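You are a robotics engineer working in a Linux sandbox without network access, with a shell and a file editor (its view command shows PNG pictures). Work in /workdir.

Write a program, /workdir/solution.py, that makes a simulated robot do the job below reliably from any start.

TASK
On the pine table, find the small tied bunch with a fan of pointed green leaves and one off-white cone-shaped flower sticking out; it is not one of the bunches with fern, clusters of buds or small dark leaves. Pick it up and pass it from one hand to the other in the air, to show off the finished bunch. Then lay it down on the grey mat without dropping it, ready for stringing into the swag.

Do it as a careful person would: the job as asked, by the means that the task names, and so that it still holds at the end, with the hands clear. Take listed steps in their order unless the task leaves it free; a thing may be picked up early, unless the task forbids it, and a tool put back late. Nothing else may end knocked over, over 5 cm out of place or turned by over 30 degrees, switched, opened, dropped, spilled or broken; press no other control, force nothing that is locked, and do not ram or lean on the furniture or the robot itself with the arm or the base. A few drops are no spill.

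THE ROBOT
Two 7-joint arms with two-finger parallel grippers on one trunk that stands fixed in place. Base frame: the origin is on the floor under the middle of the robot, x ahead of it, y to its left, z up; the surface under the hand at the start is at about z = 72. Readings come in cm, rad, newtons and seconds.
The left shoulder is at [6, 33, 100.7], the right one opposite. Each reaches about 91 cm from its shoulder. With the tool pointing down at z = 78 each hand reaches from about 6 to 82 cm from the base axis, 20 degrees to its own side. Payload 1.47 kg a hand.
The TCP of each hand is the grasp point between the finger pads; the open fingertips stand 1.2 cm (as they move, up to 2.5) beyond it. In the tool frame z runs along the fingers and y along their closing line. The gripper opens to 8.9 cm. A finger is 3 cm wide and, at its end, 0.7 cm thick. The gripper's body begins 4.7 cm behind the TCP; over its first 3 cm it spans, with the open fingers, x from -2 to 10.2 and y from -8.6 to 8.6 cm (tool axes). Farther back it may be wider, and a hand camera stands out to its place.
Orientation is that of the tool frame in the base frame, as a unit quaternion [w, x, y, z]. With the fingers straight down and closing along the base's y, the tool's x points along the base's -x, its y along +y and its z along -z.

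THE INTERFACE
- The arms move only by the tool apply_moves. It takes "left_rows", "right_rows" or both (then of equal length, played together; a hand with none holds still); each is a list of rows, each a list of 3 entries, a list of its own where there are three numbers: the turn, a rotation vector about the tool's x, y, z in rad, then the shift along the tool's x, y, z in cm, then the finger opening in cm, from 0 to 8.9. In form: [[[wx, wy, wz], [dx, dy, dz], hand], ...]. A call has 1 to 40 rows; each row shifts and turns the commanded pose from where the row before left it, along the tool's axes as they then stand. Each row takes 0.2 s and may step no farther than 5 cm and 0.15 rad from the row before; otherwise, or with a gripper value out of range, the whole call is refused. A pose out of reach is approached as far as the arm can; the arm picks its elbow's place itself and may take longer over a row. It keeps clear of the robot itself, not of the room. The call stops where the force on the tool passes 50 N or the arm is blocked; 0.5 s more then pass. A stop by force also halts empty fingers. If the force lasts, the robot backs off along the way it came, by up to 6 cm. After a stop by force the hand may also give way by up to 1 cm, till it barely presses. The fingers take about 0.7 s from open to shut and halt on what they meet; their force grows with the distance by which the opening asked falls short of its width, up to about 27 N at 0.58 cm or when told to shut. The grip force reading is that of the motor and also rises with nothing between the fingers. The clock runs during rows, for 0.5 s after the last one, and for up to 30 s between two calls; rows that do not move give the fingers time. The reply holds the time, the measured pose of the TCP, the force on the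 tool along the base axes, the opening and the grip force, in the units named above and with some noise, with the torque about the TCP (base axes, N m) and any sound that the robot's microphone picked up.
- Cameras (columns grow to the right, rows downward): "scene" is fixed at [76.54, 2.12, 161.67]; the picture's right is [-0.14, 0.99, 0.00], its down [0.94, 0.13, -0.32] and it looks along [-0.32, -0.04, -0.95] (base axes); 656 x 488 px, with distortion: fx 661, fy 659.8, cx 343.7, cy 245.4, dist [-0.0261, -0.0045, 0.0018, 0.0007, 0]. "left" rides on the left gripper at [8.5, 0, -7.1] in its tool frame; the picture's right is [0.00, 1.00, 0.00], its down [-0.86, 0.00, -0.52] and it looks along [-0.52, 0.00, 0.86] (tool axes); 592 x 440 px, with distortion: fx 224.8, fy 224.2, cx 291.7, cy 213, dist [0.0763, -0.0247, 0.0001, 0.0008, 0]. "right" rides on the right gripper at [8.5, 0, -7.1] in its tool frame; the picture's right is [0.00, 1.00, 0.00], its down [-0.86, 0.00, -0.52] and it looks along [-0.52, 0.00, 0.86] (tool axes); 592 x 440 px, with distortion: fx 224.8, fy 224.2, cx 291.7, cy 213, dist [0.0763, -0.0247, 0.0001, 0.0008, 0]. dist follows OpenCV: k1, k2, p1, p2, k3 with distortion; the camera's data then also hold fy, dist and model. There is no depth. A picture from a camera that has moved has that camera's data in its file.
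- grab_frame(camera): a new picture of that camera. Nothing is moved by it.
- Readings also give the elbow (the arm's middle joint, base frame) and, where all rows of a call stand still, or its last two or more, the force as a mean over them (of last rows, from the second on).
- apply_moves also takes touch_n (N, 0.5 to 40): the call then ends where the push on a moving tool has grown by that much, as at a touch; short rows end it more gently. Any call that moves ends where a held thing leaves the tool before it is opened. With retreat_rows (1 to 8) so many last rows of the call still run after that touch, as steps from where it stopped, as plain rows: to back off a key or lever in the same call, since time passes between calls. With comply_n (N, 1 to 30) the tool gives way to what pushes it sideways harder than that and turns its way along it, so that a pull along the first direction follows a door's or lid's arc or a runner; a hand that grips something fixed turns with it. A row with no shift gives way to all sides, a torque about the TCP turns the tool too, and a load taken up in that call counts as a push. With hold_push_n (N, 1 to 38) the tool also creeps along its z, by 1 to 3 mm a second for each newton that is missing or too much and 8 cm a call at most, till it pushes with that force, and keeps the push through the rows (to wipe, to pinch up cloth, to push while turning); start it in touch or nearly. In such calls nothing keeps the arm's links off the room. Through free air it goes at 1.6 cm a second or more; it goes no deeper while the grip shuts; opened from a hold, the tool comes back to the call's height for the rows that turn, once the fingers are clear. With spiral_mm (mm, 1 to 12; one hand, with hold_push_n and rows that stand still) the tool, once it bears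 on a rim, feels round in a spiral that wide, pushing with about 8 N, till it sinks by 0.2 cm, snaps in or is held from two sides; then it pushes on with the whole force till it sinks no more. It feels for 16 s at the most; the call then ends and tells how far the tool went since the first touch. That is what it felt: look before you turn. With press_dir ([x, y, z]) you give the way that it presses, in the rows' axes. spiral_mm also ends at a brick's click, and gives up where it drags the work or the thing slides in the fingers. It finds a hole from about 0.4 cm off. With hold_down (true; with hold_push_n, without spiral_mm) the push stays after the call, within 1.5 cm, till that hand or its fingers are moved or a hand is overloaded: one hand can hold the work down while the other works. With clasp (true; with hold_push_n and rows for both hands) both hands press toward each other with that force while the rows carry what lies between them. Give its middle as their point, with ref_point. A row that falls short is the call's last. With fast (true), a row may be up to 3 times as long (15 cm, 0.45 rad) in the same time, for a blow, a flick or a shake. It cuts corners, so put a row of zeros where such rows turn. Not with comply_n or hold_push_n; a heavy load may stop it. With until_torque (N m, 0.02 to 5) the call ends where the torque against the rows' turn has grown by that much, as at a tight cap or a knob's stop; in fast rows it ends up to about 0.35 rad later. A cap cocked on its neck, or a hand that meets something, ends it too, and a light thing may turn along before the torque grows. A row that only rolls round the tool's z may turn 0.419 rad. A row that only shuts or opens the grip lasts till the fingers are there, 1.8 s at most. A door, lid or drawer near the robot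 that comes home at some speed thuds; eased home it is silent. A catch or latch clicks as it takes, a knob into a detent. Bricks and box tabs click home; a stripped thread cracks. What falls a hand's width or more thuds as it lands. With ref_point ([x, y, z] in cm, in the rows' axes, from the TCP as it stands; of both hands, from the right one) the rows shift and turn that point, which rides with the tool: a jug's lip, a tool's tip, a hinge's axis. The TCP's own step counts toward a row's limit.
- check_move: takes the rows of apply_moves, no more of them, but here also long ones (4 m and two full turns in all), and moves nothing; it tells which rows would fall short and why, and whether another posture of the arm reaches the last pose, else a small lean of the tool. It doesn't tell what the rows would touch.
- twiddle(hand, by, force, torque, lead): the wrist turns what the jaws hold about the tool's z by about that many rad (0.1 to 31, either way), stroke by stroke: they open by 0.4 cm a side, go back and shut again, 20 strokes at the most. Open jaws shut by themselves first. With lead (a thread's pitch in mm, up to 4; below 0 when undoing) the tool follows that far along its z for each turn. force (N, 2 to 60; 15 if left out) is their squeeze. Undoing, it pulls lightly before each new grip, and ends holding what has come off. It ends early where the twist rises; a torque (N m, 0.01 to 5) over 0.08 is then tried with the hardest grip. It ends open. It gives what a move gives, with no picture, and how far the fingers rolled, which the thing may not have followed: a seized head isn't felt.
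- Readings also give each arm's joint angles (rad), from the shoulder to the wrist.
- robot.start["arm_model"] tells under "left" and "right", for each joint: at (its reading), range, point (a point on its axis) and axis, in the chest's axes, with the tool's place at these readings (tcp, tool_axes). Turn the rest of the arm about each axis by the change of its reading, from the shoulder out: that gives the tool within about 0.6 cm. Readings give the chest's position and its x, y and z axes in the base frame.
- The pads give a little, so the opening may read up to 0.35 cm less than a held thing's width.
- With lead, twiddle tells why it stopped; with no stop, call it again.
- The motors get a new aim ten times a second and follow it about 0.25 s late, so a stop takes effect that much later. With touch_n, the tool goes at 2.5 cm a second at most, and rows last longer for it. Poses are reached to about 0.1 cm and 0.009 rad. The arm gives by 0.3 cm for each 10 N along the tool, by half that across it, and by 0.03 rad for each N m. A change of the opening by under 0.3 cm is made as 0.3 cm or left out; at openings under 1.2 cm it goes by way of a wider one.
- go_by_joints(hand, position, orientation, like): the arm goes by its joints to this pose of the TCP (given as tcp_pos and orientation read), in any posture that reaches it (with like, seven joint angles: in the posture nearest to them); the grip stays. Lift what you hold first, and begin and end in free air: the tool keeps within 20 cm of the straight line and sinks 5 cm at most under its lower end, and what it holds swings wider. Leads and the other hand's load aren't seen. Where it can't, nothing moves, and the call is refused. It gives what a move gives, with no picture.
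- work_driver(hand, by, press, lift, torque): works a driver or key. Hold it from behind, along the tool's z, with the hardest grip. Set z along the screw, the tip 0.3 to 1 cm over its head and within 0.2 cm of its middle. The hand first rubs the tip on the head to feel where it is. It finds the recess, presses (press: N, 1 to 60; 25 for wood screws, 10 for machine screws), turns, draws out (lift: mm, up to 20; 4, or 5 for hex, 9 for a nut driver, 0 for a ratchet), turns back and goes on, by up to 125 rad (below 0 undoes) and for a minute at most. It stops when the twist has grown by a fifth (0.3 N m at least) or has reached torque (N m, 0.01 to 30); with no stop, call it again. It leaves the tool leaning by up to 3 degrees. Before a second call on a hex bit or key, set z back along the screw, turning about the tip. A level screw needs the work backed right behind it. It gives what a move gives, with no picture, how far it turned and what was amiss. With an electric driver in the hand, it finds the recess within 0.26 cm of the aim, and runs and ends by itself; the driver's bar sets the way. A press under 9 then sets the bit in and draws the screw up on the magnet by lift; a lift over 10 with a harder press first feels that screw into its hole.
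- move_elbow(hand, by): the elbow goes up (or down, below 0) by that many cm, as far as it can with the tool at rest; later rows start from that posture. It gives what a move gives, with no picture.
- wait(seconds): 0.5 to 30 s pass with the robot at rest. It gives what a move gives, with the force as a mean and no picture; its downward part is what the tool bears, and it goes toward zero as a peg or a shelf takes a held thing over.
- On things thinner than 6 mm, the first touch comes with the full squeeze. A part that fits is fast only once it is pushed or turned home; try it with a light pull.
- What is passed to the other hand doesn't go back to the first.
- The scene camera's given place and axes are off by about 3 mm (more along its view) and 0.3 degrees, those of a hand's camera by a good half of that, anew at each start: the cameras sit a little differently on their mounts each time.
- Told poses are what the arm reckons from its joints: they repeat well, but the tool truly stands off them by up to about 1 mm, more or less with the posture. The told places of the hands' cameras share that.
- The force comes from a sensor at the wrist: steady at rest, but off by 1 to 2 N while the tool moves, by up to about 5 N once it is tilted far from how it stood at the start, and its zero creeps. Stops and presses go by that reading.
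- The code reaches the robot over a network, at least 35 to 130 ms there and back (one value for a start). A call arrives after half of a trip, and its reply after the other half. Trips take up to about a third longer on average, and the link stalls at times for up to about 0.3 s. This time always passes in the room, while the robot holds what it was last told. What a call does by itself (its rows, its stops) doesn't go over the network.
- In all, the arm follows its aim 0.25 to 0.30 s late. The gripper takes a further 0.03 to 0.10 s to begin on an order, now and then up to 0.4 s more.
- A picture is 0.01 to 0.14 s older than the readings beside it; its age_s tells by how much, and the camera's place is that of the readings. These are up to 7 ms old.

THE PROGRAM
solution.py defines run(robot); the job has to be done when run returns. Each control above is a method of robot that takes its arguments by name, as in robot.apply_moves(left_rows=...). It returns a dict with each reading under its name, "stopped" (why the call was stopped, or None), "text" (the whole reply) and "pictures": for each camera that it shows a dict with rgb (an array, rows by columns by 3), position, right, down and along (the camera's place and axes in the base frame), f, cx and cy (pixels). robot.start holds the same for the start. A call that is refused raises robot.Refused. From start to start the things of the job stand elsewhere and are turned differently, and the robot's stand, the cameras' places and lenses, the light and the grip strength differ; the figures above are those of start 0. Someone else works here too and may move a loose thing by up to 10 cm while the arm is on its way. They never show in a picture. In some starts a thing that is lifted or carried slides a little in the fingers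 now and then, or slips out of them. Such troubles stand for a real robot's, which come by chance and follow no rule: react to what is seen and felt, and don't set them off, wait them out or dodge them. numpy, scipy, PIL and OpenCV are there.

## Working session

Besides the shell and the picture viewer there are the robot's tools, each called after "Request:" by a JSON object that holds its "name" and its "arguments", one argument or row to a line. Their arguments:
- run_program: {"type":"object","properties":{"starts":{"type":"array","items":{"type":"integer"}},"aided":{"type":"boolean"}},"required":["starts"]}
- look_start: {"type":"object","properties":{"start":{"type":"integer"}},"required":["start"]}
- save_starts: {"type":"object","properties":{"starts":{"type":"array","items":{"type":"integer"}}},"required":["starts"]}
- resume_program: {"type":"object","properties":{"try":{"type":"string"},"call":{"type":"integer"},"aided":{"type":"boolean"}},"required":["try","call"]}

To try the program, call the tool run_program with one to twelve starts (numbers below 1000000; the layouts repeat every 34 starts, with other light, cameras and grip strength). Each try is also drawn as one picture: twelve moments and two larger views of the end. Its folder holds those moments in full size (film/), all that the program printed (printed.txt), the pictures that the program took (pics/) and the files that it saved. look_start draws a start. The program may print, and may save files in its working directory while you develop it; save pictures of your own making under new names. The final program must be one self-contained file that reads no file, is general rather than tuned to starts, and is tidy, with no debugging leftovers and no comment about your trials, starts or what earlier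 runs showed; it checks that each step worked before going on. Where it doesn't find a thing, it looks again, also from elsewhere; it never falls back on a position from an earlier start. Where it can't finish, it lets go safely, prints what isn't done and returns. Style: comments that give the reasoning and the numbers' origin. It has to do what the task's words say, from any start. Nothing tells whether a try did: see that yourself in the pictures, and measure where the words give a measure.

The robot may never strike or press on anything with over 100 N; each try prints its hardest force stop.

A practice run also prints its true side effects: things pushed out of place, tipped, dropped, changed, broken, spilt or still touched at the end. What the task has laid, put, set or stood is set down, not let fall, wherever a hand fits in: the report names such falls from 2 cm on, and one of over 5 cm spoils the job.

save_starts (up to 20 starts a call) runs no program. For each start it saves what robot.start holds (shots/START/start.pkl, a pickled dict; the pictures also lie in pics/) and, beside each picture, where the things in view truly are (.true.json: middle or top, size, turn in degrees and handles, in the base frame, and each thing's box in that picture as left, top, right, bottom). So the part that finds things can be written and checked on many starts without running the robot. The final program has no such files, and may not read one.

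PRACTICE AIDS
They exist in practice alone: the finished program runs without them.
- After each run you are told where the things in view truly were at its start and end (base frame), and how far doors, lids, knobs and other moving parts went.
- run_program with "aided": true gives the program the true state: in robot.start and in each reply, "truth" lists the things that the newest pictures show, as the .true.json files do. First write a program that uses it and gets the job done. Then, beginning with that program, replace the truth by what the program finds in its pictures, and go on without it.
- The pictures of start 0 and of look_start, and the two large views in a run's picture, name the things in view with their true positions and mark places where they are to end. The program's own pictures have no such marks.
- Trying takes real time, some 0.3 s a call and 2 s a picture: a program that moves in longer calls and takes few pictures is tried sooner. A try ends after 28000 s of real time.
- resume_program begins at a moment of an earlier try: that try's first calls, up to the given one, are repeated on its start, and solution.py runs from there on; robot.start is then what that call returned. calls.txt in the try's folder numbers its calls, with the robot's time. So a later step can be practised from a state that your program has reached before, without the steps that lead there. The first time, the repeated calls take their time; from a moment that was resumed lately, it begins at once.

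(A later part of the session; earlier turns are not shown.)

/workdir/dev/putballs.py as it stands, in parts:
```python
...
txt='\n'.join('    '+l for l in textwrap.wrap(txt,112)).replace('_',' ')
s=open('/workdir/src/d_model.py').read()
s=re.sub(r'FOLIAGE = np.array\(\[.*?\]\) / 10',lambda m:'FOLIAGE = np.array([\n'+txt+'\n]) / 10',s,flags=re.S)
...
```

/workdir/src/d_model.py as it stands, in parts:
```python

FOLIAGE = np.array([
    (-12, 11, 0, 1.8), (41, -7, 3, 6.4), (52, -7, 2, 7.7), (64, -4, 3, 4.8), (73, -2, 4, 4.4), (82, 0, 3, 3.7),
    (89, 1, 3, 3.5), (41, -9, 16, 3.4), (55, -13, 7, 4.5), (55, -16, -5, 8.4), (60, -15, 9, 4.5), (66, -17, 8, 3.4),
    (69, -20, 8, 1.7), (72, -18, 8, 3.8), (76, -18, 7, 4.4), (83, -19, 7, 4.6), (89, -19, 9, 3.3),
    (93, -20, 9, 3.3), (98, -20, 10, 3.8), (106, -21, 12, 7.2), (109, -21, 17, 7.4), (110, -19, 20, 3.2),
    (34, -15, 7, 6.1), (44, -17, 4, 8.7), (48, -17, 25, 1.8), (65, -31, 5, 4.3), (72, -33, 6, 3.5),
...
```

View /workdir/view/t10.png

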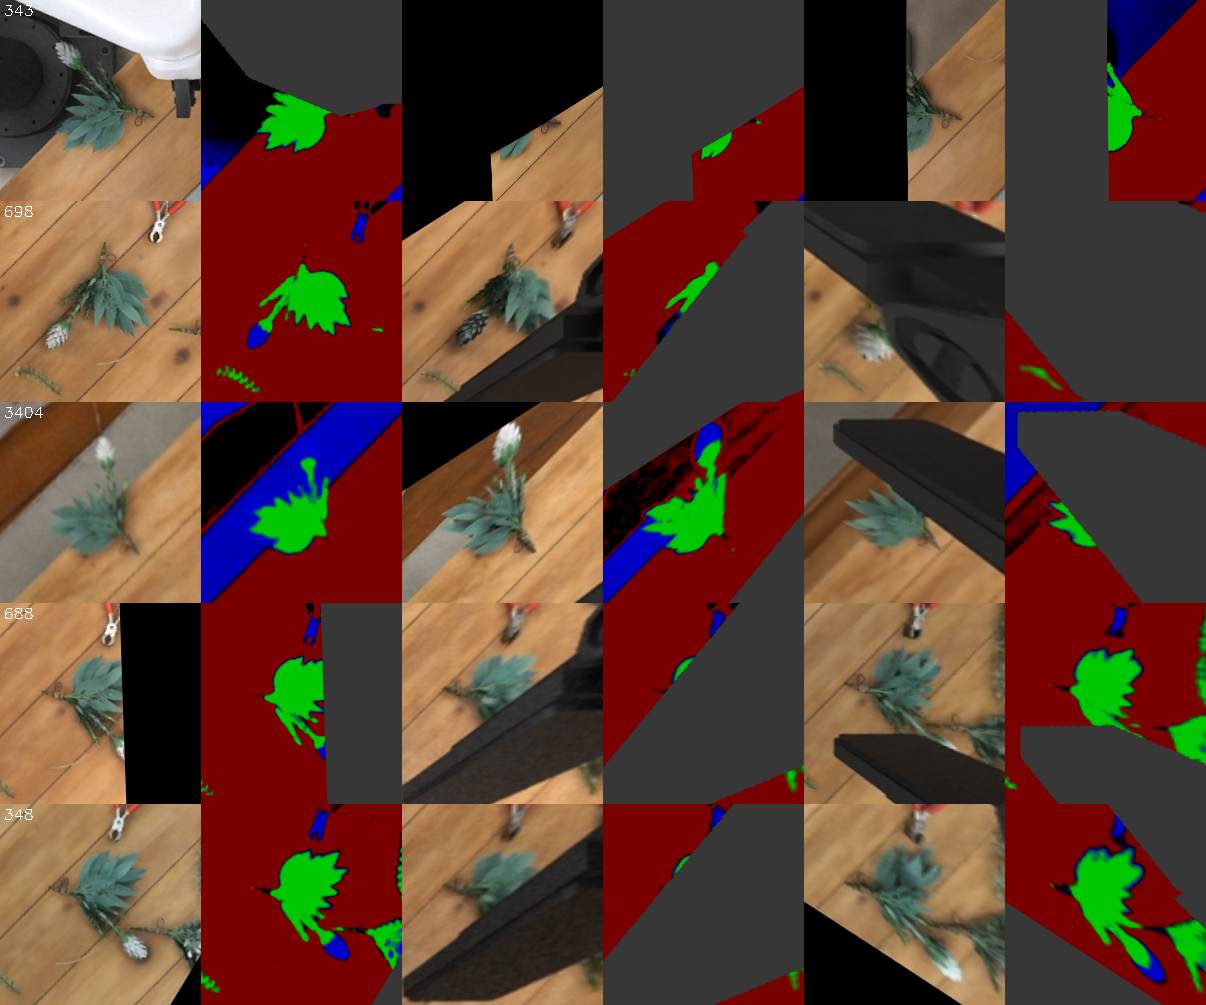

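```bash
cd /workdir && rm -rf dev/src_v3 && cp -r src dev/src_v3 && cat > src/a_geom.py <<'E'
"""Pick up the bunch with the cone-shaped flower, pass it to the other hand in the air and lay it on the grey mat.

The bunch has two firm handles about 13 cm apart: its flower and its tie. One hand takes the flower from above and
holds the bunch level over the table, and the other takes the tie. So both hands point down and have room beside
each other, and the bunch never has to be tipped.

The cameras give no depth. The bunch is therefore measured by fitting a model of its leaves to the green in the
pictures. That is done anew before each grip and before laying down, since things may be moved or slide in the fingers.

Lengths are in cm, forces in N and angles in rad; only a grip's lean and roll and a spray's bend are in degrees.
A pose is a 4 x 4 matrix, in the base frame unless something else is said.
"""
import collections
import contextlib
import itertools

import cv2
import numpy as np
from scipy.spatial.transform import Rotation

HANDS = ("left", "right")
CAMERAS = ("scene", "left", "right")
UP = np.array([0.0, 0.0, 1.0])

# From the robot's description.
TABLE_Z = 72.0      # the table's top
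TIP = 2.48          # how far the shut fingertips stand beyond the TCP
FINGER_HALF = 1.5   # half the width of a finger
OPEN = 8.9          # the widest opening
MAX_ROWS = 40       # the most rows in one call


class Retry(Exception):
    """A step didn't work: let go, look again and go on from what is seen."""


class Unfinished(Exception):
    """The job can't be finished."""


# ---------------------------------------------------------------------------------------------------- geometry

def unit(v):
    v = np.asarray(v, float)
    return v / np.linalg.norm(v, axis=-1, keepdims=True)


def pose(shift=(0, 0, 0), turn=(0, 0, 0)):
    """The pose with this place and this rotation vector."""
    T = np.eye(4)
    T[:3, :3] = Rotation.from_rotvec(np.array(turn, float)).as_matrix()
    T[:3, 3] = shift
    return T


def place(T, points):
    """Where points that are given in the frame T are."""
    return np.asarray(points, float) @ T[:3, :3].T + T[:3, 3]


def inverse(T):
    return np.linalg.inv(T)


def turn_of(T):
    return Rotation.from_matrix(T[:3, :3]).as_rotvec()


def yaw_of(T):
    return np.arctan2(T[1, 0], T[0, 0])


def bearing_of(v):
    return np.arctan2(v[1], v[0])


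def wrap(angle):
    return (angle + np.pi) % (2 * np.pi) - np.pi


def raised(T, height):
    return pose(UP * height) @ T


def apart(A, B):
    """The distance and the angle between two poses."""
    return np.linalg.norm(A[:3, 3] - B[:3, 3]), np.linalg.norm(turn_of(inverse(A) @ B))


def ramp(value, zero, one):
    """0 at `zero`, 1 at `one`, straight between them and flat beyond."""
    return np.clip((value - zero) / (one - zero), 0, 1)


def box(low, high):
    """The eight corners of a box."""
    return np.array(list(itertools.product(*zip(low, high))), float)


def grid(x0, x1, y0, y1, cell, z=0.0):
    """Points on a level rectangle, as rows (y) by columns (x) by 3."""
    x, y = np.meshgrid(np.arange(x0, x1 + cell / 2, cell), np.arange(y0, y1 + cell / 2, cell))
    return np.stack([x, y, np.full_like(x, z)], -1)


def depth_in(polygon, points):
    """How far points lie inside a polygon, seen from above; below 0 outside it."""
    polygon = np.ascontiguousarray(polygon[:, :2], np.float32)
    depths = [cv2.pointPolygonTest(polygon, (float(p[0]), float(p[1])), True) for p in np.reshape(points, (-1, 3))]
    return np.reshape(depths, np.shape(points)[:-1])


def sweep(start, goal, step, step_turn, pivot=(0, 0, 0), long_way=False):
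    """Tool poses from start to goal, at most `step` and `step_turn` apart; the tool's point `pivot` goes straight.

    The turn is split into a tilt and a turn about the vertical, so that a level thing stays level; the latter may
    go the long way round, for the sake of the wrist's range. The speed eases in and out, which spares the grip.
    """
    a, b = place(start, pivot), place(goal, pivot)
    change = goal @ inverse(start)
    yaw = np.arctan2(change[1, 0] - change[0, 1], change[0, 0] + change[1, 1])
    tilt = turn_of(pose(turn=-yaw * UP) @ change)
    if long_way:
        yaw -= np.sign(yaw) * 2 * np.pi
    angle = abs(yaw) + np.linalg.norm(tilt)
    length = np.linalg.norm(b - a) + angle * np.linalg.norm(pivot)
    n = int(np.ceil(max(length / step, angle / step_turn, 1)))
    speed = np.minimum(1, np.minimum(np.arange(1, n + 3), np.arange(n + 2, 0, -1)) / 3) if n > 2 else np.ones(n)
    path = []
    for t in np.cumsum(speed) / speed.sum():
        T = pose(turn=t * yaw * UP) @ pose(turn=t * tilt) @ start
        T[:3, 3] = a + t * (b - a) - T[:3, :3] @ pivot
        path.append(T)
    return path
E
cat > src/b_rig.py <<'E'


# ---------------------------------------------------------------------------------------------------- the robot

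class Arm:
    """One arm's kinematics, from the robot's own model: it lets many poses be weighed without asking the robot.

    The joints count from the shoulder; 2 swings the elbow out, 3 is the elbow, 5 bends the wrist and 6 rolls it.
    """

    def __init__(self, start, hand):
        model = start["arm_model"][hand]
        chest, tool = pose(start["chest position"]), pose(model["tcp"])
        chest[:3, :3], tool[:3, :3] = np.transpose(start["chest axes"]), np.transpose(model["tool_axes"])
        self.tool = chest @ pose(tool[:3, 3], turn_of(tool))
        self.at = np.array(model["at"])
        self.low, self.high = np.transpose(model["range"])
        self.points = place(chest, model["point"])
        self.axes = unit(np.array(model["axis"]) @ chest[:3, :3].T)
        self.cross = np.array([np.cross(np.eye(3), axis) for axis in self.axes])
        self.shoulder = self.points[0]

    def forward(self, q):
        """The tool's pose at these joint angles, and a point and the axis of each joint."""
        angle = (np.asarray(q) - self.at)[:, None, None]
        turns = np.eye(3) + np.sin(angle) * self.cross + (1 - np.cos(angle)) * self.cross @ self.cross
        T, points, axes = np.eye(4), np.empty((7, 3)), np.empty((7, 3))
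        for i in range(7):
            points[i], axes[i] = T[:3, :3] @ self.points[i] + T[:3, 3], T[:3, :3] @ self.axes[i]
            T[:3, :3] = T[:3, :3] @ turns[i]
            T[:3, 3] = points[i] - T[:3, :3] @ self.points[i]
        return T @ self.tool, points, axes

    def solve(self, T, swing):
        """Joint angles for a tool pose with joint 2 held at `swing`, or None.

        Damped least squares, begun with the elbow up, which keeps the links off the table, and with the arm turned
        toward the wrist (20 cm behind the TCP). 30 cm count as much as 1 rad, so it ends within 1 mm.
        """
        heading = bearing_of(place(T, (0, 0, -20)) - self.shoulder)
        q = np.array([heading * self.axes[0, 2] - 0.7 * swing, 0.5, swing, 1.8, 0, 0.9, 0])
        now, _, axes = self.forward(q)
        q[6] = np.arctan2(np.cross(now[:3, 0], T[:3, 0]) @ axes[6], now[:3, 0] @ T[:3, 0])
        for _ in range(20):
            now, points, axes = self.forward(q)
            error = np.r_[(T - now)[:3, 3] / 30, turn_of(T @ inverse(now))]
            if np.abs(error).max() < 3e-3:
                q[6] = wrap(q[6])
                return q
            J = np.vstack([np.cross(axes, now[:3, 3] - points).T / 30, axes.T])
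            J[:, 2] = 0
            step = J.T @ np.linalg.solve(J @ J.T + 1e-3 * np.eye(6), error)
            q += step * min(1, 0.5 / np.abs(step).max())
        return None

    def posture(self, T):
        """(strain, joint angles) for a tool pose; the strain is 0 at ease, near 1 if awkward and inf out of reach.

        Strain grows toward a stretched or folded elbow, a straight wrist and the end of the wrist's roll, where
        small corrections of the pose would no longer be possible, and toward the other arm's shoulder.
        """
        hand = place(T, [(0, 0, 0), (0, 0, -20)])
        gap = np.linalg.norm((hand - self.shoulder * (1, -1, 1))[:, :2], axis=1).min()
        if gap < 25 or np.linalg.norm(place(T, (0, 0, -15)) - self.shoulder) > 78:
            return np.inf, None
        for swing in (0, 0.7, -0.7):
            q = self.solve(T, swing)
            if q is None:
                break
            room = np.minimum(q - self.low, self.high - q)
            if room[6] < 0.12:
                continue    # swinging the elbow out takes over some of the roll
            if room.min() < 0.08 or q[3] < 0.35:
                break
            elbow = 4 * max(0, 1.15 - q[3]) ** 2 + 8 * max(0, q[3] - 2.7) ** 2 + 0.3 * abs(swing)
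            wrist = 4 * max(0, 0.4 - q[5]) ** 2 + 3 * max(0, 0.5 - room[6]) ** 2
            return elbow + wrist + 2 * ramp(gap, 35, 25) ** 2, q
        return np.inf, None

    def strain(self, T):
        return self.posture(T)[0]


class Rig:
    """The robot's controls in terms of poses. It keeps the newest readings and the opening asked of each hand."""

    def __init__(self, robot):
        self.robot = robot
        self.readings = dict(robot.start)
        self.arms = {hand: Arm(robot.start, hand) for hand in HANDS}
        self.asked = {hand: OPEN for hand in HANDS}

    def note(self, reply):
        self.readings.update(reply)
        return reply["stopped"]

    def tool(self, hand):
        w, x, y, z = self.readings[hand + "_orientation"]
        return pose(self.readings[hand + "_tcp_pos"], Rotation.from_quat([x, y, z, w]).as_rotvec())

    def joints(self, hand):
        return self.readings[hand + "_joint angles"]

    def opening(self, hand):
        return self.readings[hand + "_opening"]

    def is_at(self, hand, goal, within=0.5):
        """Poses are reached to 0.1 cm and 0.01 rad; five times that means that the arm fell short."""
        shift, turn = apart(self.tool(hand), goal)
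        return shift < within and turn < within / 10

    def rows(self, hand, path):
        steps = [inverse(a) @ b for a, b in zip([self.tool(hand)] + path, path)]
        return [[turn_of(step).tolist(), step[:3, 3].tolist(), float(self.asked[hand])] for step in steps]

    def reaches(self, hand, path):
        """Ask the robot whether it can follow the path, thinned out to one call's rows."""
        rows = self.rows(hand, path[::-1][::len(path) // MAX_ROWS + 1][::-1])
        return hand + " hand would fall short" not in self.robot.check_move(**{hand + "_rows": rows})

    def follow(self, hand, path, **options):
        """Go along the path as far as it can be followed. Returns why the robot stopped, or None."""
        for i in range(0, len(path), MAX_ROWS):
            part = path[i:i + MAX_ROWS]
            stopped = self.note(self.robot.apply_moves(**{hand + "_rows": self.rows(hand, part)}, **options))
            if stopped or not self.is_at(hand, part[-1]):
                return stopped
        return None

    def move(self, hand, goal, step=3.0, **options):
        """Go straight to a pose, by `step` in each row of 0.2 s (a row may take 5 cm and 0.15 rad)."""
        return self.follow(hand, sweep(self.tool(hand), goal, step, 0.12), **options)

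    def rise(self, hand, height, step=3.0):
        return self.move(hand, raised(self.tool(hand), height), step)

    def swing(self, hand, goal):
        """Go to a pose by the joints, into the posture that was planned for it. Tells whether the hand got there."""
        joints = self.arms[hand].posture(goal)[1]
        if joints is None:
            return False
        x, y, z, w = Rotation.from_matrix(goal[:3, :3]).as_quat().tolist()
        try:
            self.note(self.robot.go_by_joints(hand=hand, position=goal[:3, 3].tolist(), orientation=[w, x, y, z],
                                              like=joints.tolist()))
        except self.robot.Refused:
            return False
        return self.is_at(hand, goal, 1.0)

    def grip(self, hand, opening):
        """Open or shut the fingers, give them one more row to settle, and return the opening that they reached."""
        self.asked[hand] = opening
        self.note(self.robot.apply_moves(**{hand + "_rows": [[[0, 0, 0], [0, 0, 0], float(opening)]] * 2}))
        return self.opening(hand)

    def solids(self, camera):
        """Convex point sets round all of the robot that may hide something from this camera.

        The sizes are those of the gripper's description and of its outline in the pictures, with a few mm to spare.
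        """
        ball = unit([corner for corner in itertools.product((-1, 0, 1), repeat=3) if any(corner)])
        solids = []
        for hand in HANDS:
            tool, half = self.tool(hand), self.opening(hand) / 2
            tip = np.interp(2 * half, (3, 5, 7, OPEN), (TIP, 2.3, 1.9, 1.3))    # the fingers draw back as they open
            finger = [(half - 0.15, tip + 0.2), (half + 1, tip + 0.2), (half - 0.15, tip - 6.5), (half + 2.4, tip - 4)]
            knuckle = [(half, tip - 5), (half + 2.6, tip - 4), (0.6 * half + 4.2, -6), (0, -9), (4.5, -9)]
            for side, part in itertools.product((-1, 1), (finger, knuckle)):
                solids.append(place(tool, [(x, side * y, z) for x in (-1.7, 1.7) for y, z in part]))
            solids.append(place(tool, box((-3.9, -5.2, -7.4 if hand == camera else -17), (3, 5.2, -4.6))))
            if hand != camera:
                # The hand's camera, the far side of the gripper's body, and the links as tubes of 7 cm radius.
                solids.append(place(tool, box((3, -2.4, -17), (11, 2.4, -4.6))))
                solids.append(place(tool, box((-7, -2.6, -13), (0, 2.6, -8))))
                points = self.arms[hand].forward(self.joints(hand))[1]
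                chain = [points[0] - 25 * UP, *points[[0, 2, 3, 4]], *place(tool, [(0, 0, -32), (0, 0, -19)])]
                solids += [np.vstack([a + 7 * ball, b + 7 * ball]) for a, b in zip(chain, chain[1:])]
        return solids

    def look(self, camera):
        return View(self.robot.grab_frame(camera=camera)["pictures"][camera], self.solids(camera))
E
cat > src/c_view.py <<'E'


# ---------------------------------------------------------------------------------------------------- pictures

# A picture's layers: any leaf; the blue-green of the fan's leaves; grey or white (mat, flower); wood; not hidden.
GREEN, TEAL, PALE, PINE, SEEN = range(5)


class View:
    """A picture with its camera, sorted into layers from 0 to 1. What the robot hides counts neither way."""

    def __init__(self, picture, solids):
        self.origin = np.array(picture["position"], float)
        self.axes = np.array([picture["right"], picture["down"], picture["along"]], float)
        self.focal = np.array([picture["f"], picture.get("fy", picture["f"])])
        self.middle = np.array([picture["cx"], picture["cy"]])
        self.dist = picture.get("dist", [0] * 5)
        # Shares of the brightness hold in shade and under any exposure; the 25 keeps the grain of black parts out.
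        # Leaves have over 0.1 of excess green and the rest next to none. Pine is 0.15 to 0.3 warm, grey is about 0,
        # the reddish floor over 0.36. Each ramp spans the gap between two of these, so a colour cast does little.
        r, g, b = cv2.split(cv2.GaussianBlur(np.asarray(picture["rgb"], np.float32), (0, 0), 0.7))
        total = r + g + b + 25
        excess, warm = (2 * g - r - b) / total, (r - b) / total
        green = ramp(excess, 0.04, 0.10)
        teal = green * ramp(warm, 0.02, -0.03)
        pale = (1 - green) * ramp(warm, 0.12, 0.04) * ramp(total, 180, 280)
        pine = (1 - green) * ramp(warm, 0.11, 0.15) * ramp(warm, 0.36, 0.30) * ramp(total, 130, 200)
        seen = np.ones(total.shape, np.uint8)
        for solid in solids:
            rays = (solid - self.origin) @ self.axes.T
            if (rays[:, 2] > 1).any():
                rays[:, 2] = np.maximum(rays[:, 2], 0.5)
                cv2.fillConvexPoly(seen, cv2.convexHull(self.pixels(rays).astype(np.int32)), 0)
        self.layers = [(layer * seen).astype(np.float32) for layer in (green, teal, pale, pine, 1)]

    def pixels(self, rays):
        """OpenCV's lens model. The radius is capped at the picture's corners, since the polynomial folds back."""
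        x, y = rays[..., 0] / rays[..., 2], rays[..., 1] / rays[..., 2]
        k1, k2, p1, p2, k3 = self.dist
        r2 = np.minimum(x * x + y * y, 3.0)
        gain = 1 + r2 * (k1 + r2 * (k2 + r2 * k3))
        u = x * gain + 2 * p1 * x * y + p2 * (r2 + 2 * x * x)
        v = y * gain + 2 * p2 * x * y + p1 * (r2 + 2 * y * y)
        return np.stack([u, v], -1) * self.focal + self.middle

    def project(self, points):
        """The pixels of points; those beside or behind the camera are put outside the picture."""
        rays = (points - self.origin) @ self.axes.T
        ahead = rays[..., 2:] > 0.4 * np.linalg.norm(rays, axis=-1, keepdims=True)
        return np.where(ahead, self.pixels(np.where(ahead, rays, 1)), -10).astype(np.float32)

    def sample(self, points, layers):
        pixels = self.project(points)
        return np.array([cv2.remap(self.layers[i], pixels, None, cv2.INTER_LINEAR) for i in layers])
E
python - <<'E'
import re
s=open('/workdir/dev/src_v3/d_model.py').read()
fol=s[s.index('FOLIAGE = '):s.index(']) / 10')+len(']) / 10')]
open('/workdir/src/d_model.py','w').write('''

# ---------------------------------------------------------------------------------------------------- the things

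# The bunch in its own frame: the origin is in the tie, z is up as it lies, the flower points roughly along x and
# the fan spreads toward -y. Its green parts are a heap of balls (x, y, z, radius, in mm), fitted to their outline
# in pictures from many sides. The points below it are measured on such pictures too.
'''+fol+'''
KNOT = np.array([1.1, -0.5, 0.0])       # where the sprays part, and about which they bend
ROOT = np.array([3.2, -3.0, 0.8])       # the top of the fan's root, where the leaves lie thickest
FAN = np.array([3.8, -6.3, 0.5])        # the middle of the fan
CONE = np.array([12.4, -2.3, 0.85])     # the thickest part of the flower
MIDDLE = np.array([5.5, -3.3, 0.0])     # the middle of the outline, RIM
RIM = np.array([(-1.5, 1.3, 0), (9.6, 0.3, 0), (15.2, -1.8, 0), (15.2, -2.8, 0),
                (5.7, -10.6, 0), (3.3, -11.4, 0), (0.6, -8.3, 0), (-0.5, -4.8, 0)])
LYING_Z = TABLE_Z + 0.5                 # the tie's height when the bunch lies on the table

# The room that the bunch needs on the table: its outline with a margin, and space for the fingers at the flower.
FOOTPRINT = grid(-3, 18, -13, 3, 1).reshape(-1, 3)
FOOTPRINT = FOOTPRINT[(depth_in(RIM, FOOTPRINT) > -1.5) | (np.linalg.norm(FOOTPRINT - CONE, axis=-1) < 4.5)]

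# The mat measures 20 x 22 cm. It need not lie quite flat: its top is 0.1 to 1.3 cm over the table.
MAT_HALF = np.array([10.0, 11.0])
MAT_RIM = np.array([(-1, -1, 0), (1, -1, 0), (1, 1, 0), (-1, 1, 0)]) * (*MAT_HALF, 0)
MAT_Z = TABLE_Z + 0.7


def foliage(flower_bend, fan_bend):
    """The balls with the flower's spray and the fan bent up by so many degrees, as they bend under their weight."""
    out = FOLIAGE[:, :2] - KNOT[:2]
    bend = np.where(bearing_of(out.T) > np.radians(-32), flower_bend, fan_bend)
    balls = FOLIAGE.copy()
    balls[:, 2] += np.linalg.norm(out, axis=1) * np.radians(bend) * (out[:, 0] > out[:, 1])
    return balls


def face_of(bunch):
    """1 if the bunch is face up, -1 if it has turned over."""
    return 1 if bunch[2, 2] > 0 else -1


def level(bunch, middle, yaw):
    """The level pose with this middle and heading that has the same face up as `bunch`."""
    T = pose(turn=yaw * UP) @ pose(turn=(np.pi * (face_of(bunch) < 0), 0, 0))
    T[:3, 3] = middle - T[:3, :3] @ MIDDLE
    return T


def moved(a, b):
    """The farthest that any part of the bunch goes between two poses."""
    return np.linalg.norm(place(a, RIM) - place(b, RIM), axis=-1).max()


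def depth_on(mat, points):
    """How far points lie inside the mat's rim; below 0 beside the mat."""
    return depth_in(place(mat, MAT_RIM), points)
''')
E
cat > src/e_chart.py <<'E'


# ---------------------------------------------------------------------------------------------------- finding things

CELL = 0.5      # of the plan view: about three pixels of the scene camera


def shared(mask):
    """Weights that add up to 1, so that a score is a share of the area."""
    return mask / np.sum(mask)


class Chart:
    """A plan view of all that is in reach, put together from pictures as if everything lay at the height z."""

    def __init__(self, views, z):
        self.points = grid(0, 110, -90, 75, CELL, z)
        total = 0
        for view in views:
            # Pixels per cm on the table: a far or slanting view with fewer than 5 counts less.
            rays = self.points - view.origin
            detail = view.focal[0] * np.abs(rays[..., 2]) / (rays ** 2).sum(-1)
            total = total + view.sample(self.points, range(5)) * np.minimum(1, detail / 5) ** 2
        self.layers = (total / np.maximum(total[SEEN], 0.1)).astype(np.float32)

    def match(self, stamp, angles, allowed=True):
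        """The best score and pose of a stamp (a square of weights for each layer) over all places and these turns."""
        best = (-np.inf, None)
        size = next(iter(stamp.values())).shape
        for angle in angles:
            turn = cv2.getRotationMatrix2D((size[0] // 2, size[1] // 2), -np.degrees(angle), 1)
            score = sum(cv2.filter2D(self.layers[i], -1, cv2.warpAffine(np.float32(weights), turn, size),
                                     borderType=cv2.BORDER_CONSTANT) for i, weights in stamp.items())
            score = np.where(allowed, score, -1)
            at = np.unravel_index(score.argmax(), score.shape)
            if score[at] > best[0]:
                best = score[at], pose(self.points[at], angle * UP)
        return best


def find_mat(views):
    """The mat's pose and a score up to 1, for a grey rectangle of its size with wood all round it.

    The strip along the rim counts threefold, as it fixes the place. Leaves may lie on either side of the rim, so
    they count half. What is hidden counts a little, so that a hand over the mat doesn't push the match aside.
    """
    outside = (np.abs(grid(-18, 18, -18, 18, CELL)[..., :2]) - MAT_HALF).max(-1)
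    inner = shared((outside < -0.3) * np.where(outside > -2.5, 3.0, 1.0))
    ring = shared((outside > 0.3) & (outside < 2.5))
    stamp = {PALE: inner - ring, PINE: ring - inner, GREEN: 0.5 * (inner + ring), SEEN: -0.25 * (inner + ring)}
    score, mat = Chart(views, MAT_Z).match(stamp, np.radians(np.arange(0, 180, 5)))
    return mat, score / 1.5


class Table:
    """How far each point lies inside the table's edge, and where its wood is bare.

    The top is taken as the convex hull of the wood that adjoins the mat. Only wood within 70 cm of the mat counts,
    and thin bridges are cut, since other furniture may have the same colour.
    """

    def __init__(self, views, mat):
        chart = Chart(views, TABLE_Z)
        self.points = chart.points
        from_mat = np.linalg.norm(self.points - mat[:3, 3], axis=-1)
        pine = np.uint8((chart.layers[PINE] > 0.7) & (from_mat < 70))
        pine = cv2.morphologyEx(pine, cv2.MORPH_OPEN, np.ones((5, 5)))
        by_mat = from_mat < 14
        labels = cv2.connectedComponents(pine | by_mat.astype(np.uint8))[1]
        joined = np.uint8(labels == labels[by_mat][0])
        top = np.zeros_like(pine)
        cv2.fillConvexPoly(top, cv2.convexHull(cv2.findNonZero(joined)), 1)
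        inward, outward = (cv2.distanceTransform(mask, cv2.DIST_L2, 5) for mask in (top, 1 - top))
        self.inside = CELL * (inward - outward)
        self.bare = (chart.layers[PINE] > 0.5) & (top > 0)

    def at(self, layer, points):
        cells = np.round((np.asarray(points)[..., :2] - self.points[0, 0, :2]) / CELL).astype(int)
        cells = np.clip(cells, 0, np.array(layer.shape[::-1]) - 1)
        return layer[cells[..., 1], cells[..., 0]]

    def vacate(self, bunch):
        """Count the place where the bunch itself lies as bare."""
        self.bare |= (depth_in(place(bunch, RIM), self.points) > -1.5) & (self.inside > 0)

    def clutter(self, bunch):
        """The share of the bunch's footprint that isn't bare wood at this pose; inf if it reaches the edge."""
        under = place(bunch, FOOTPRINT)
        return np.mean(~self.at(self.bare, under)) if self.at(self.inside, under).min() > 1 else np.inf


def search_bunch(views, table):
    """The likeliest (score up to 1, pose) of the bunch lying face up, and the same for face down.

    The stamp asks for what tells this bunch from the others: green in its shape and none round it, a blue-green
    fan, and one pale flower at the end of the long stalk. The bunch may stick out over the table's edge.
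    """
    points = grid(-13, 13, -13, 13, CELL) + MIDDLE
    depth = (FOLIAGE[:, 3] - np.linalg.norm(points[..., None, :2] - FOLIAGE[:, :2], axis=-1)).max(-1)
    to_cone = np.linalg.norm(points - CONE - (0.9, 0, 0), axis=-1)      # the flower's base is green, its end white
    leaves, cone = shared(depth > 0), shared(to_cone < 1.4)
    fan = shared((depth > 0) & (np.linalg.norm(points - FAN, axis=-1) < 4))
    ring = shared((depth < -0.6) & (depth > -2.5) & (to_cone > 2))
    stamp = {GREEN: 0.4 * leaves - 0.7 * ring, TEAL: 0.2 * fan, PALE: 0.2 * cone, PINE: 0.2 * ring - 0.1 * cone}
    mirrored = {i: weights[::-1] for i, weights in stamp.items()}
    chart, found = Chart(views, LYING_Z + 0.6), []      # the leaves lie about 0.6 cm above the tie
    for roll, shape in ((0, stamp), (np.pi, mirrored)):
        score, spot = chart.match(shape, np.radians(np.arange(0, 360, 10)), table.inside > -8)
        found.append((score, raised(spot, -0.6) @ pose(turn=(roll, 0, 0)) @ pose(-MIDDLE)))
    return found
E
cat > src/f_fit.py <<'E'


class Patch:
    """The green of a picture round the bunch, on a square that faces the camera, to compare the model with."""

    CELL, HALF = 0.15, 13.5     # about a pixel; the bunch reaches 10 cm from its middle, and a guess may be off

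    def __init__(self, view, middle):
        self.origin, self.distance = view.origin, np.linalg.norm(middle - view.origin)
        along = unit(middle - view.origin)
        right = unit(np.cross(view.axes[1], along))
        self.axes = np.array([right, np.cross(along, right), along])
        points = middle + grid(-self.HALF, self.HALF, -self.HALF, self.HALF, self.CELL) @ self.axes
        self.green, self.seen = view.sample(points, [GREEN, SEEN])
        # A camera's aim is off by up to 0.3 degrees, which outweighs the error in its place from about 30 cm on.
        self.trust = 1 / (1 + (self.distance / 30) ** 2)

    def draw(self, bunch, balls):
        """The model's outline, drawn to 1/16 of a cell; the soft edge adds half a cell, which the radii give up."""
        rays = (place(bunch, balls[:, :3]) - self.origin) @ self.axes.T
        scale = self.distance / np.maximum(rays[:, 2:], 2)
        discs = np.hstack([rays[:, :2] * scale + self.HALF, balls[:, 3:] * scale - 0.08]) * 16 / self.CELL
        image = np.zeros(self.green.shape, np.uint8)
        for x, y, radius in np.round(discs).astype(int).tolist():
            cv2.circle(image, (x, y), max(radius, 1), 255, -1, cv2.LINE_AA, 4)
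        return image / np.float32(255)

    def misfit(self, bunch, balls, blur):
        difference = (self.draw(bunch, balls) - self.green) * self.seen
        halved = cv2.resize(difference, None, fx=0.5, fy=0.5, interpolation=cv2.INTER_AREA)
        return cv2.GaussianBlur(halved, (0, 0), blur / self.CELL / 2).ravel()

    def areas(self, bunch, balls):
        """What both the model and the green near it cover, what either covers, and a quarter of the whole model."""
        drawn = self.draw(bunch, balls)
        near = cv2.dilate(drawn, np.ones((11, 11))) * self.seen
        both, either = np.minimum(drawn, self.green) * near, np.maximum(drawn, self.green) * near
        return np.array([both.sum(), either.sum(), drawn.sum() / 4])


def fit(views, guess, balls, frame, slack):
    """Fit the bunch's pose to the pictures; returns it and the overlap of model and green, from 0 to 1.

    `slack` is how far the guess may be off, along and about the axes of `frame`. The steps are Gauss-Newton's,
    from a wide blur, which draws the model in from some cm away, to a fine one. Large misfits are weighted down,
    since they come from other greenery. A view that shows under a quarter of the bunch is left out.
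    """
    def posed(change):
        return frame @ pose(change[:3], change[3:]) @ inverse(frame) @ guess

    patches = [Patch(view, place(guess, MIDDLE)) for view in views]
    patches = [patch for patch in patches if patch.areas(guess, balls) @ (0, 1, -1) > 0]
    if not patches:
        return guess, 0.0
    change, prior = np.zeros(6), np.diag(1 / np.square(slack))
    nudges = np.diag([0.1, 0.1, 0.1, 0.015, 0.015, 0.015])      # each shifts the outline by about a cell
    for blur in (1.5, 1.5, 1.0, 1.0, 0.6, 0.6, 0.3, 0.3, 0.3):
        normal, gradient = prior.copy(), prior @ change
        for patch in patches:
            misfit = patch.misfit(posed(change), balls, blur)
            slopes = np.array([(patch.misfit(posed(change + nudge), balls, blur) - misfit) / nudge.sum()
                               for nudge in nudges])
            weights = patch.trust * 0.5 / blur / (1 + (misfit / 0.35) ** 2)
            normal += slopes * weights @ slopes.T
            gradient += slopes @ (weights * misfit)
        change -= np.linalg.solve(normal, gradient)
    both, either, least = sum(patch.trust * patch.areas(posed(change), balls) for patch in patches)
    return posed(change), both / max(either, least)


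def settle(views, guess, mat):
    """Fit a lying bunch. Face up on the table its height and tilt are known; at the mat or face down less well."""
    middle = place(guess, MIDDLE)
    give = 0.5 if depth_on(mat, middle) > -6 or face_of(guess) < 0 else 0.1
    return fit(views, guess, FOLIAGE, pose(middle), (4, 4, give, give / 8, give / 8, 0.4))


def find_bunch(views, table, mat):
    """The bunch's pose anywhere on the table, or None.

    The stamp's score and the overlap add up to about 1.7 for this bunch and to 1.15 at most for the other kinds;
    the limit lies between. Where in doubt, it lies face up.
    """
    fits = []
    for score, guess in search_bunch(views, table):
        if depth_on(mat, place(guess, MIDDLE)) > 0:
            guess = raised(guess, MAT_Z - TABLE_Z)
        bunch, overlap = settle(views, guess, mat)
        fits.append((score + overlap + 0.03 * face_of(guess), bunch))
    merit, bunch = max(fits, key=lambda pair: pair[0])
    return bunch if merit > 1.38 else None


def fit_lying(views, guess, mat):
    """The pose of the bunch if it lies near the guess, or None. A right fit overlaps by 0.8 to 0.9."""
    bunch, overlap = settle(views, guess, mat)
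    return bunch if overlap > 0.68 else None


def fit_held(views, guess, tool, hold):
    """The pose of the bunch in the hand at `tool`, or None.

    Between two pads it mainly swings about their closing line, so a poor fit is begun again from such swings.
    The fingers hide some of it and its sprays bend, so less overlap is asked for than on the table.
    """
    balls, pads = foliage(*hold.bends), tool @ pose((0, 0, 1.4))
    best = fit(views, guess, balls, pads, hold.slack)
    for pitch in (0.5, -0.5, 1.0, -1.0):
        if best[1] < 0.65:
            swung = pads @ pose(turn=(0, pitch, 0)) @ inverse(pads) @ guess
            best = max(best, fit(views, swung, balls, pads, hold.slack), key=lambda pair: pair[1])
    return best[0] if best[1] > 0.55 else None
E
```

```text
(no output)
```

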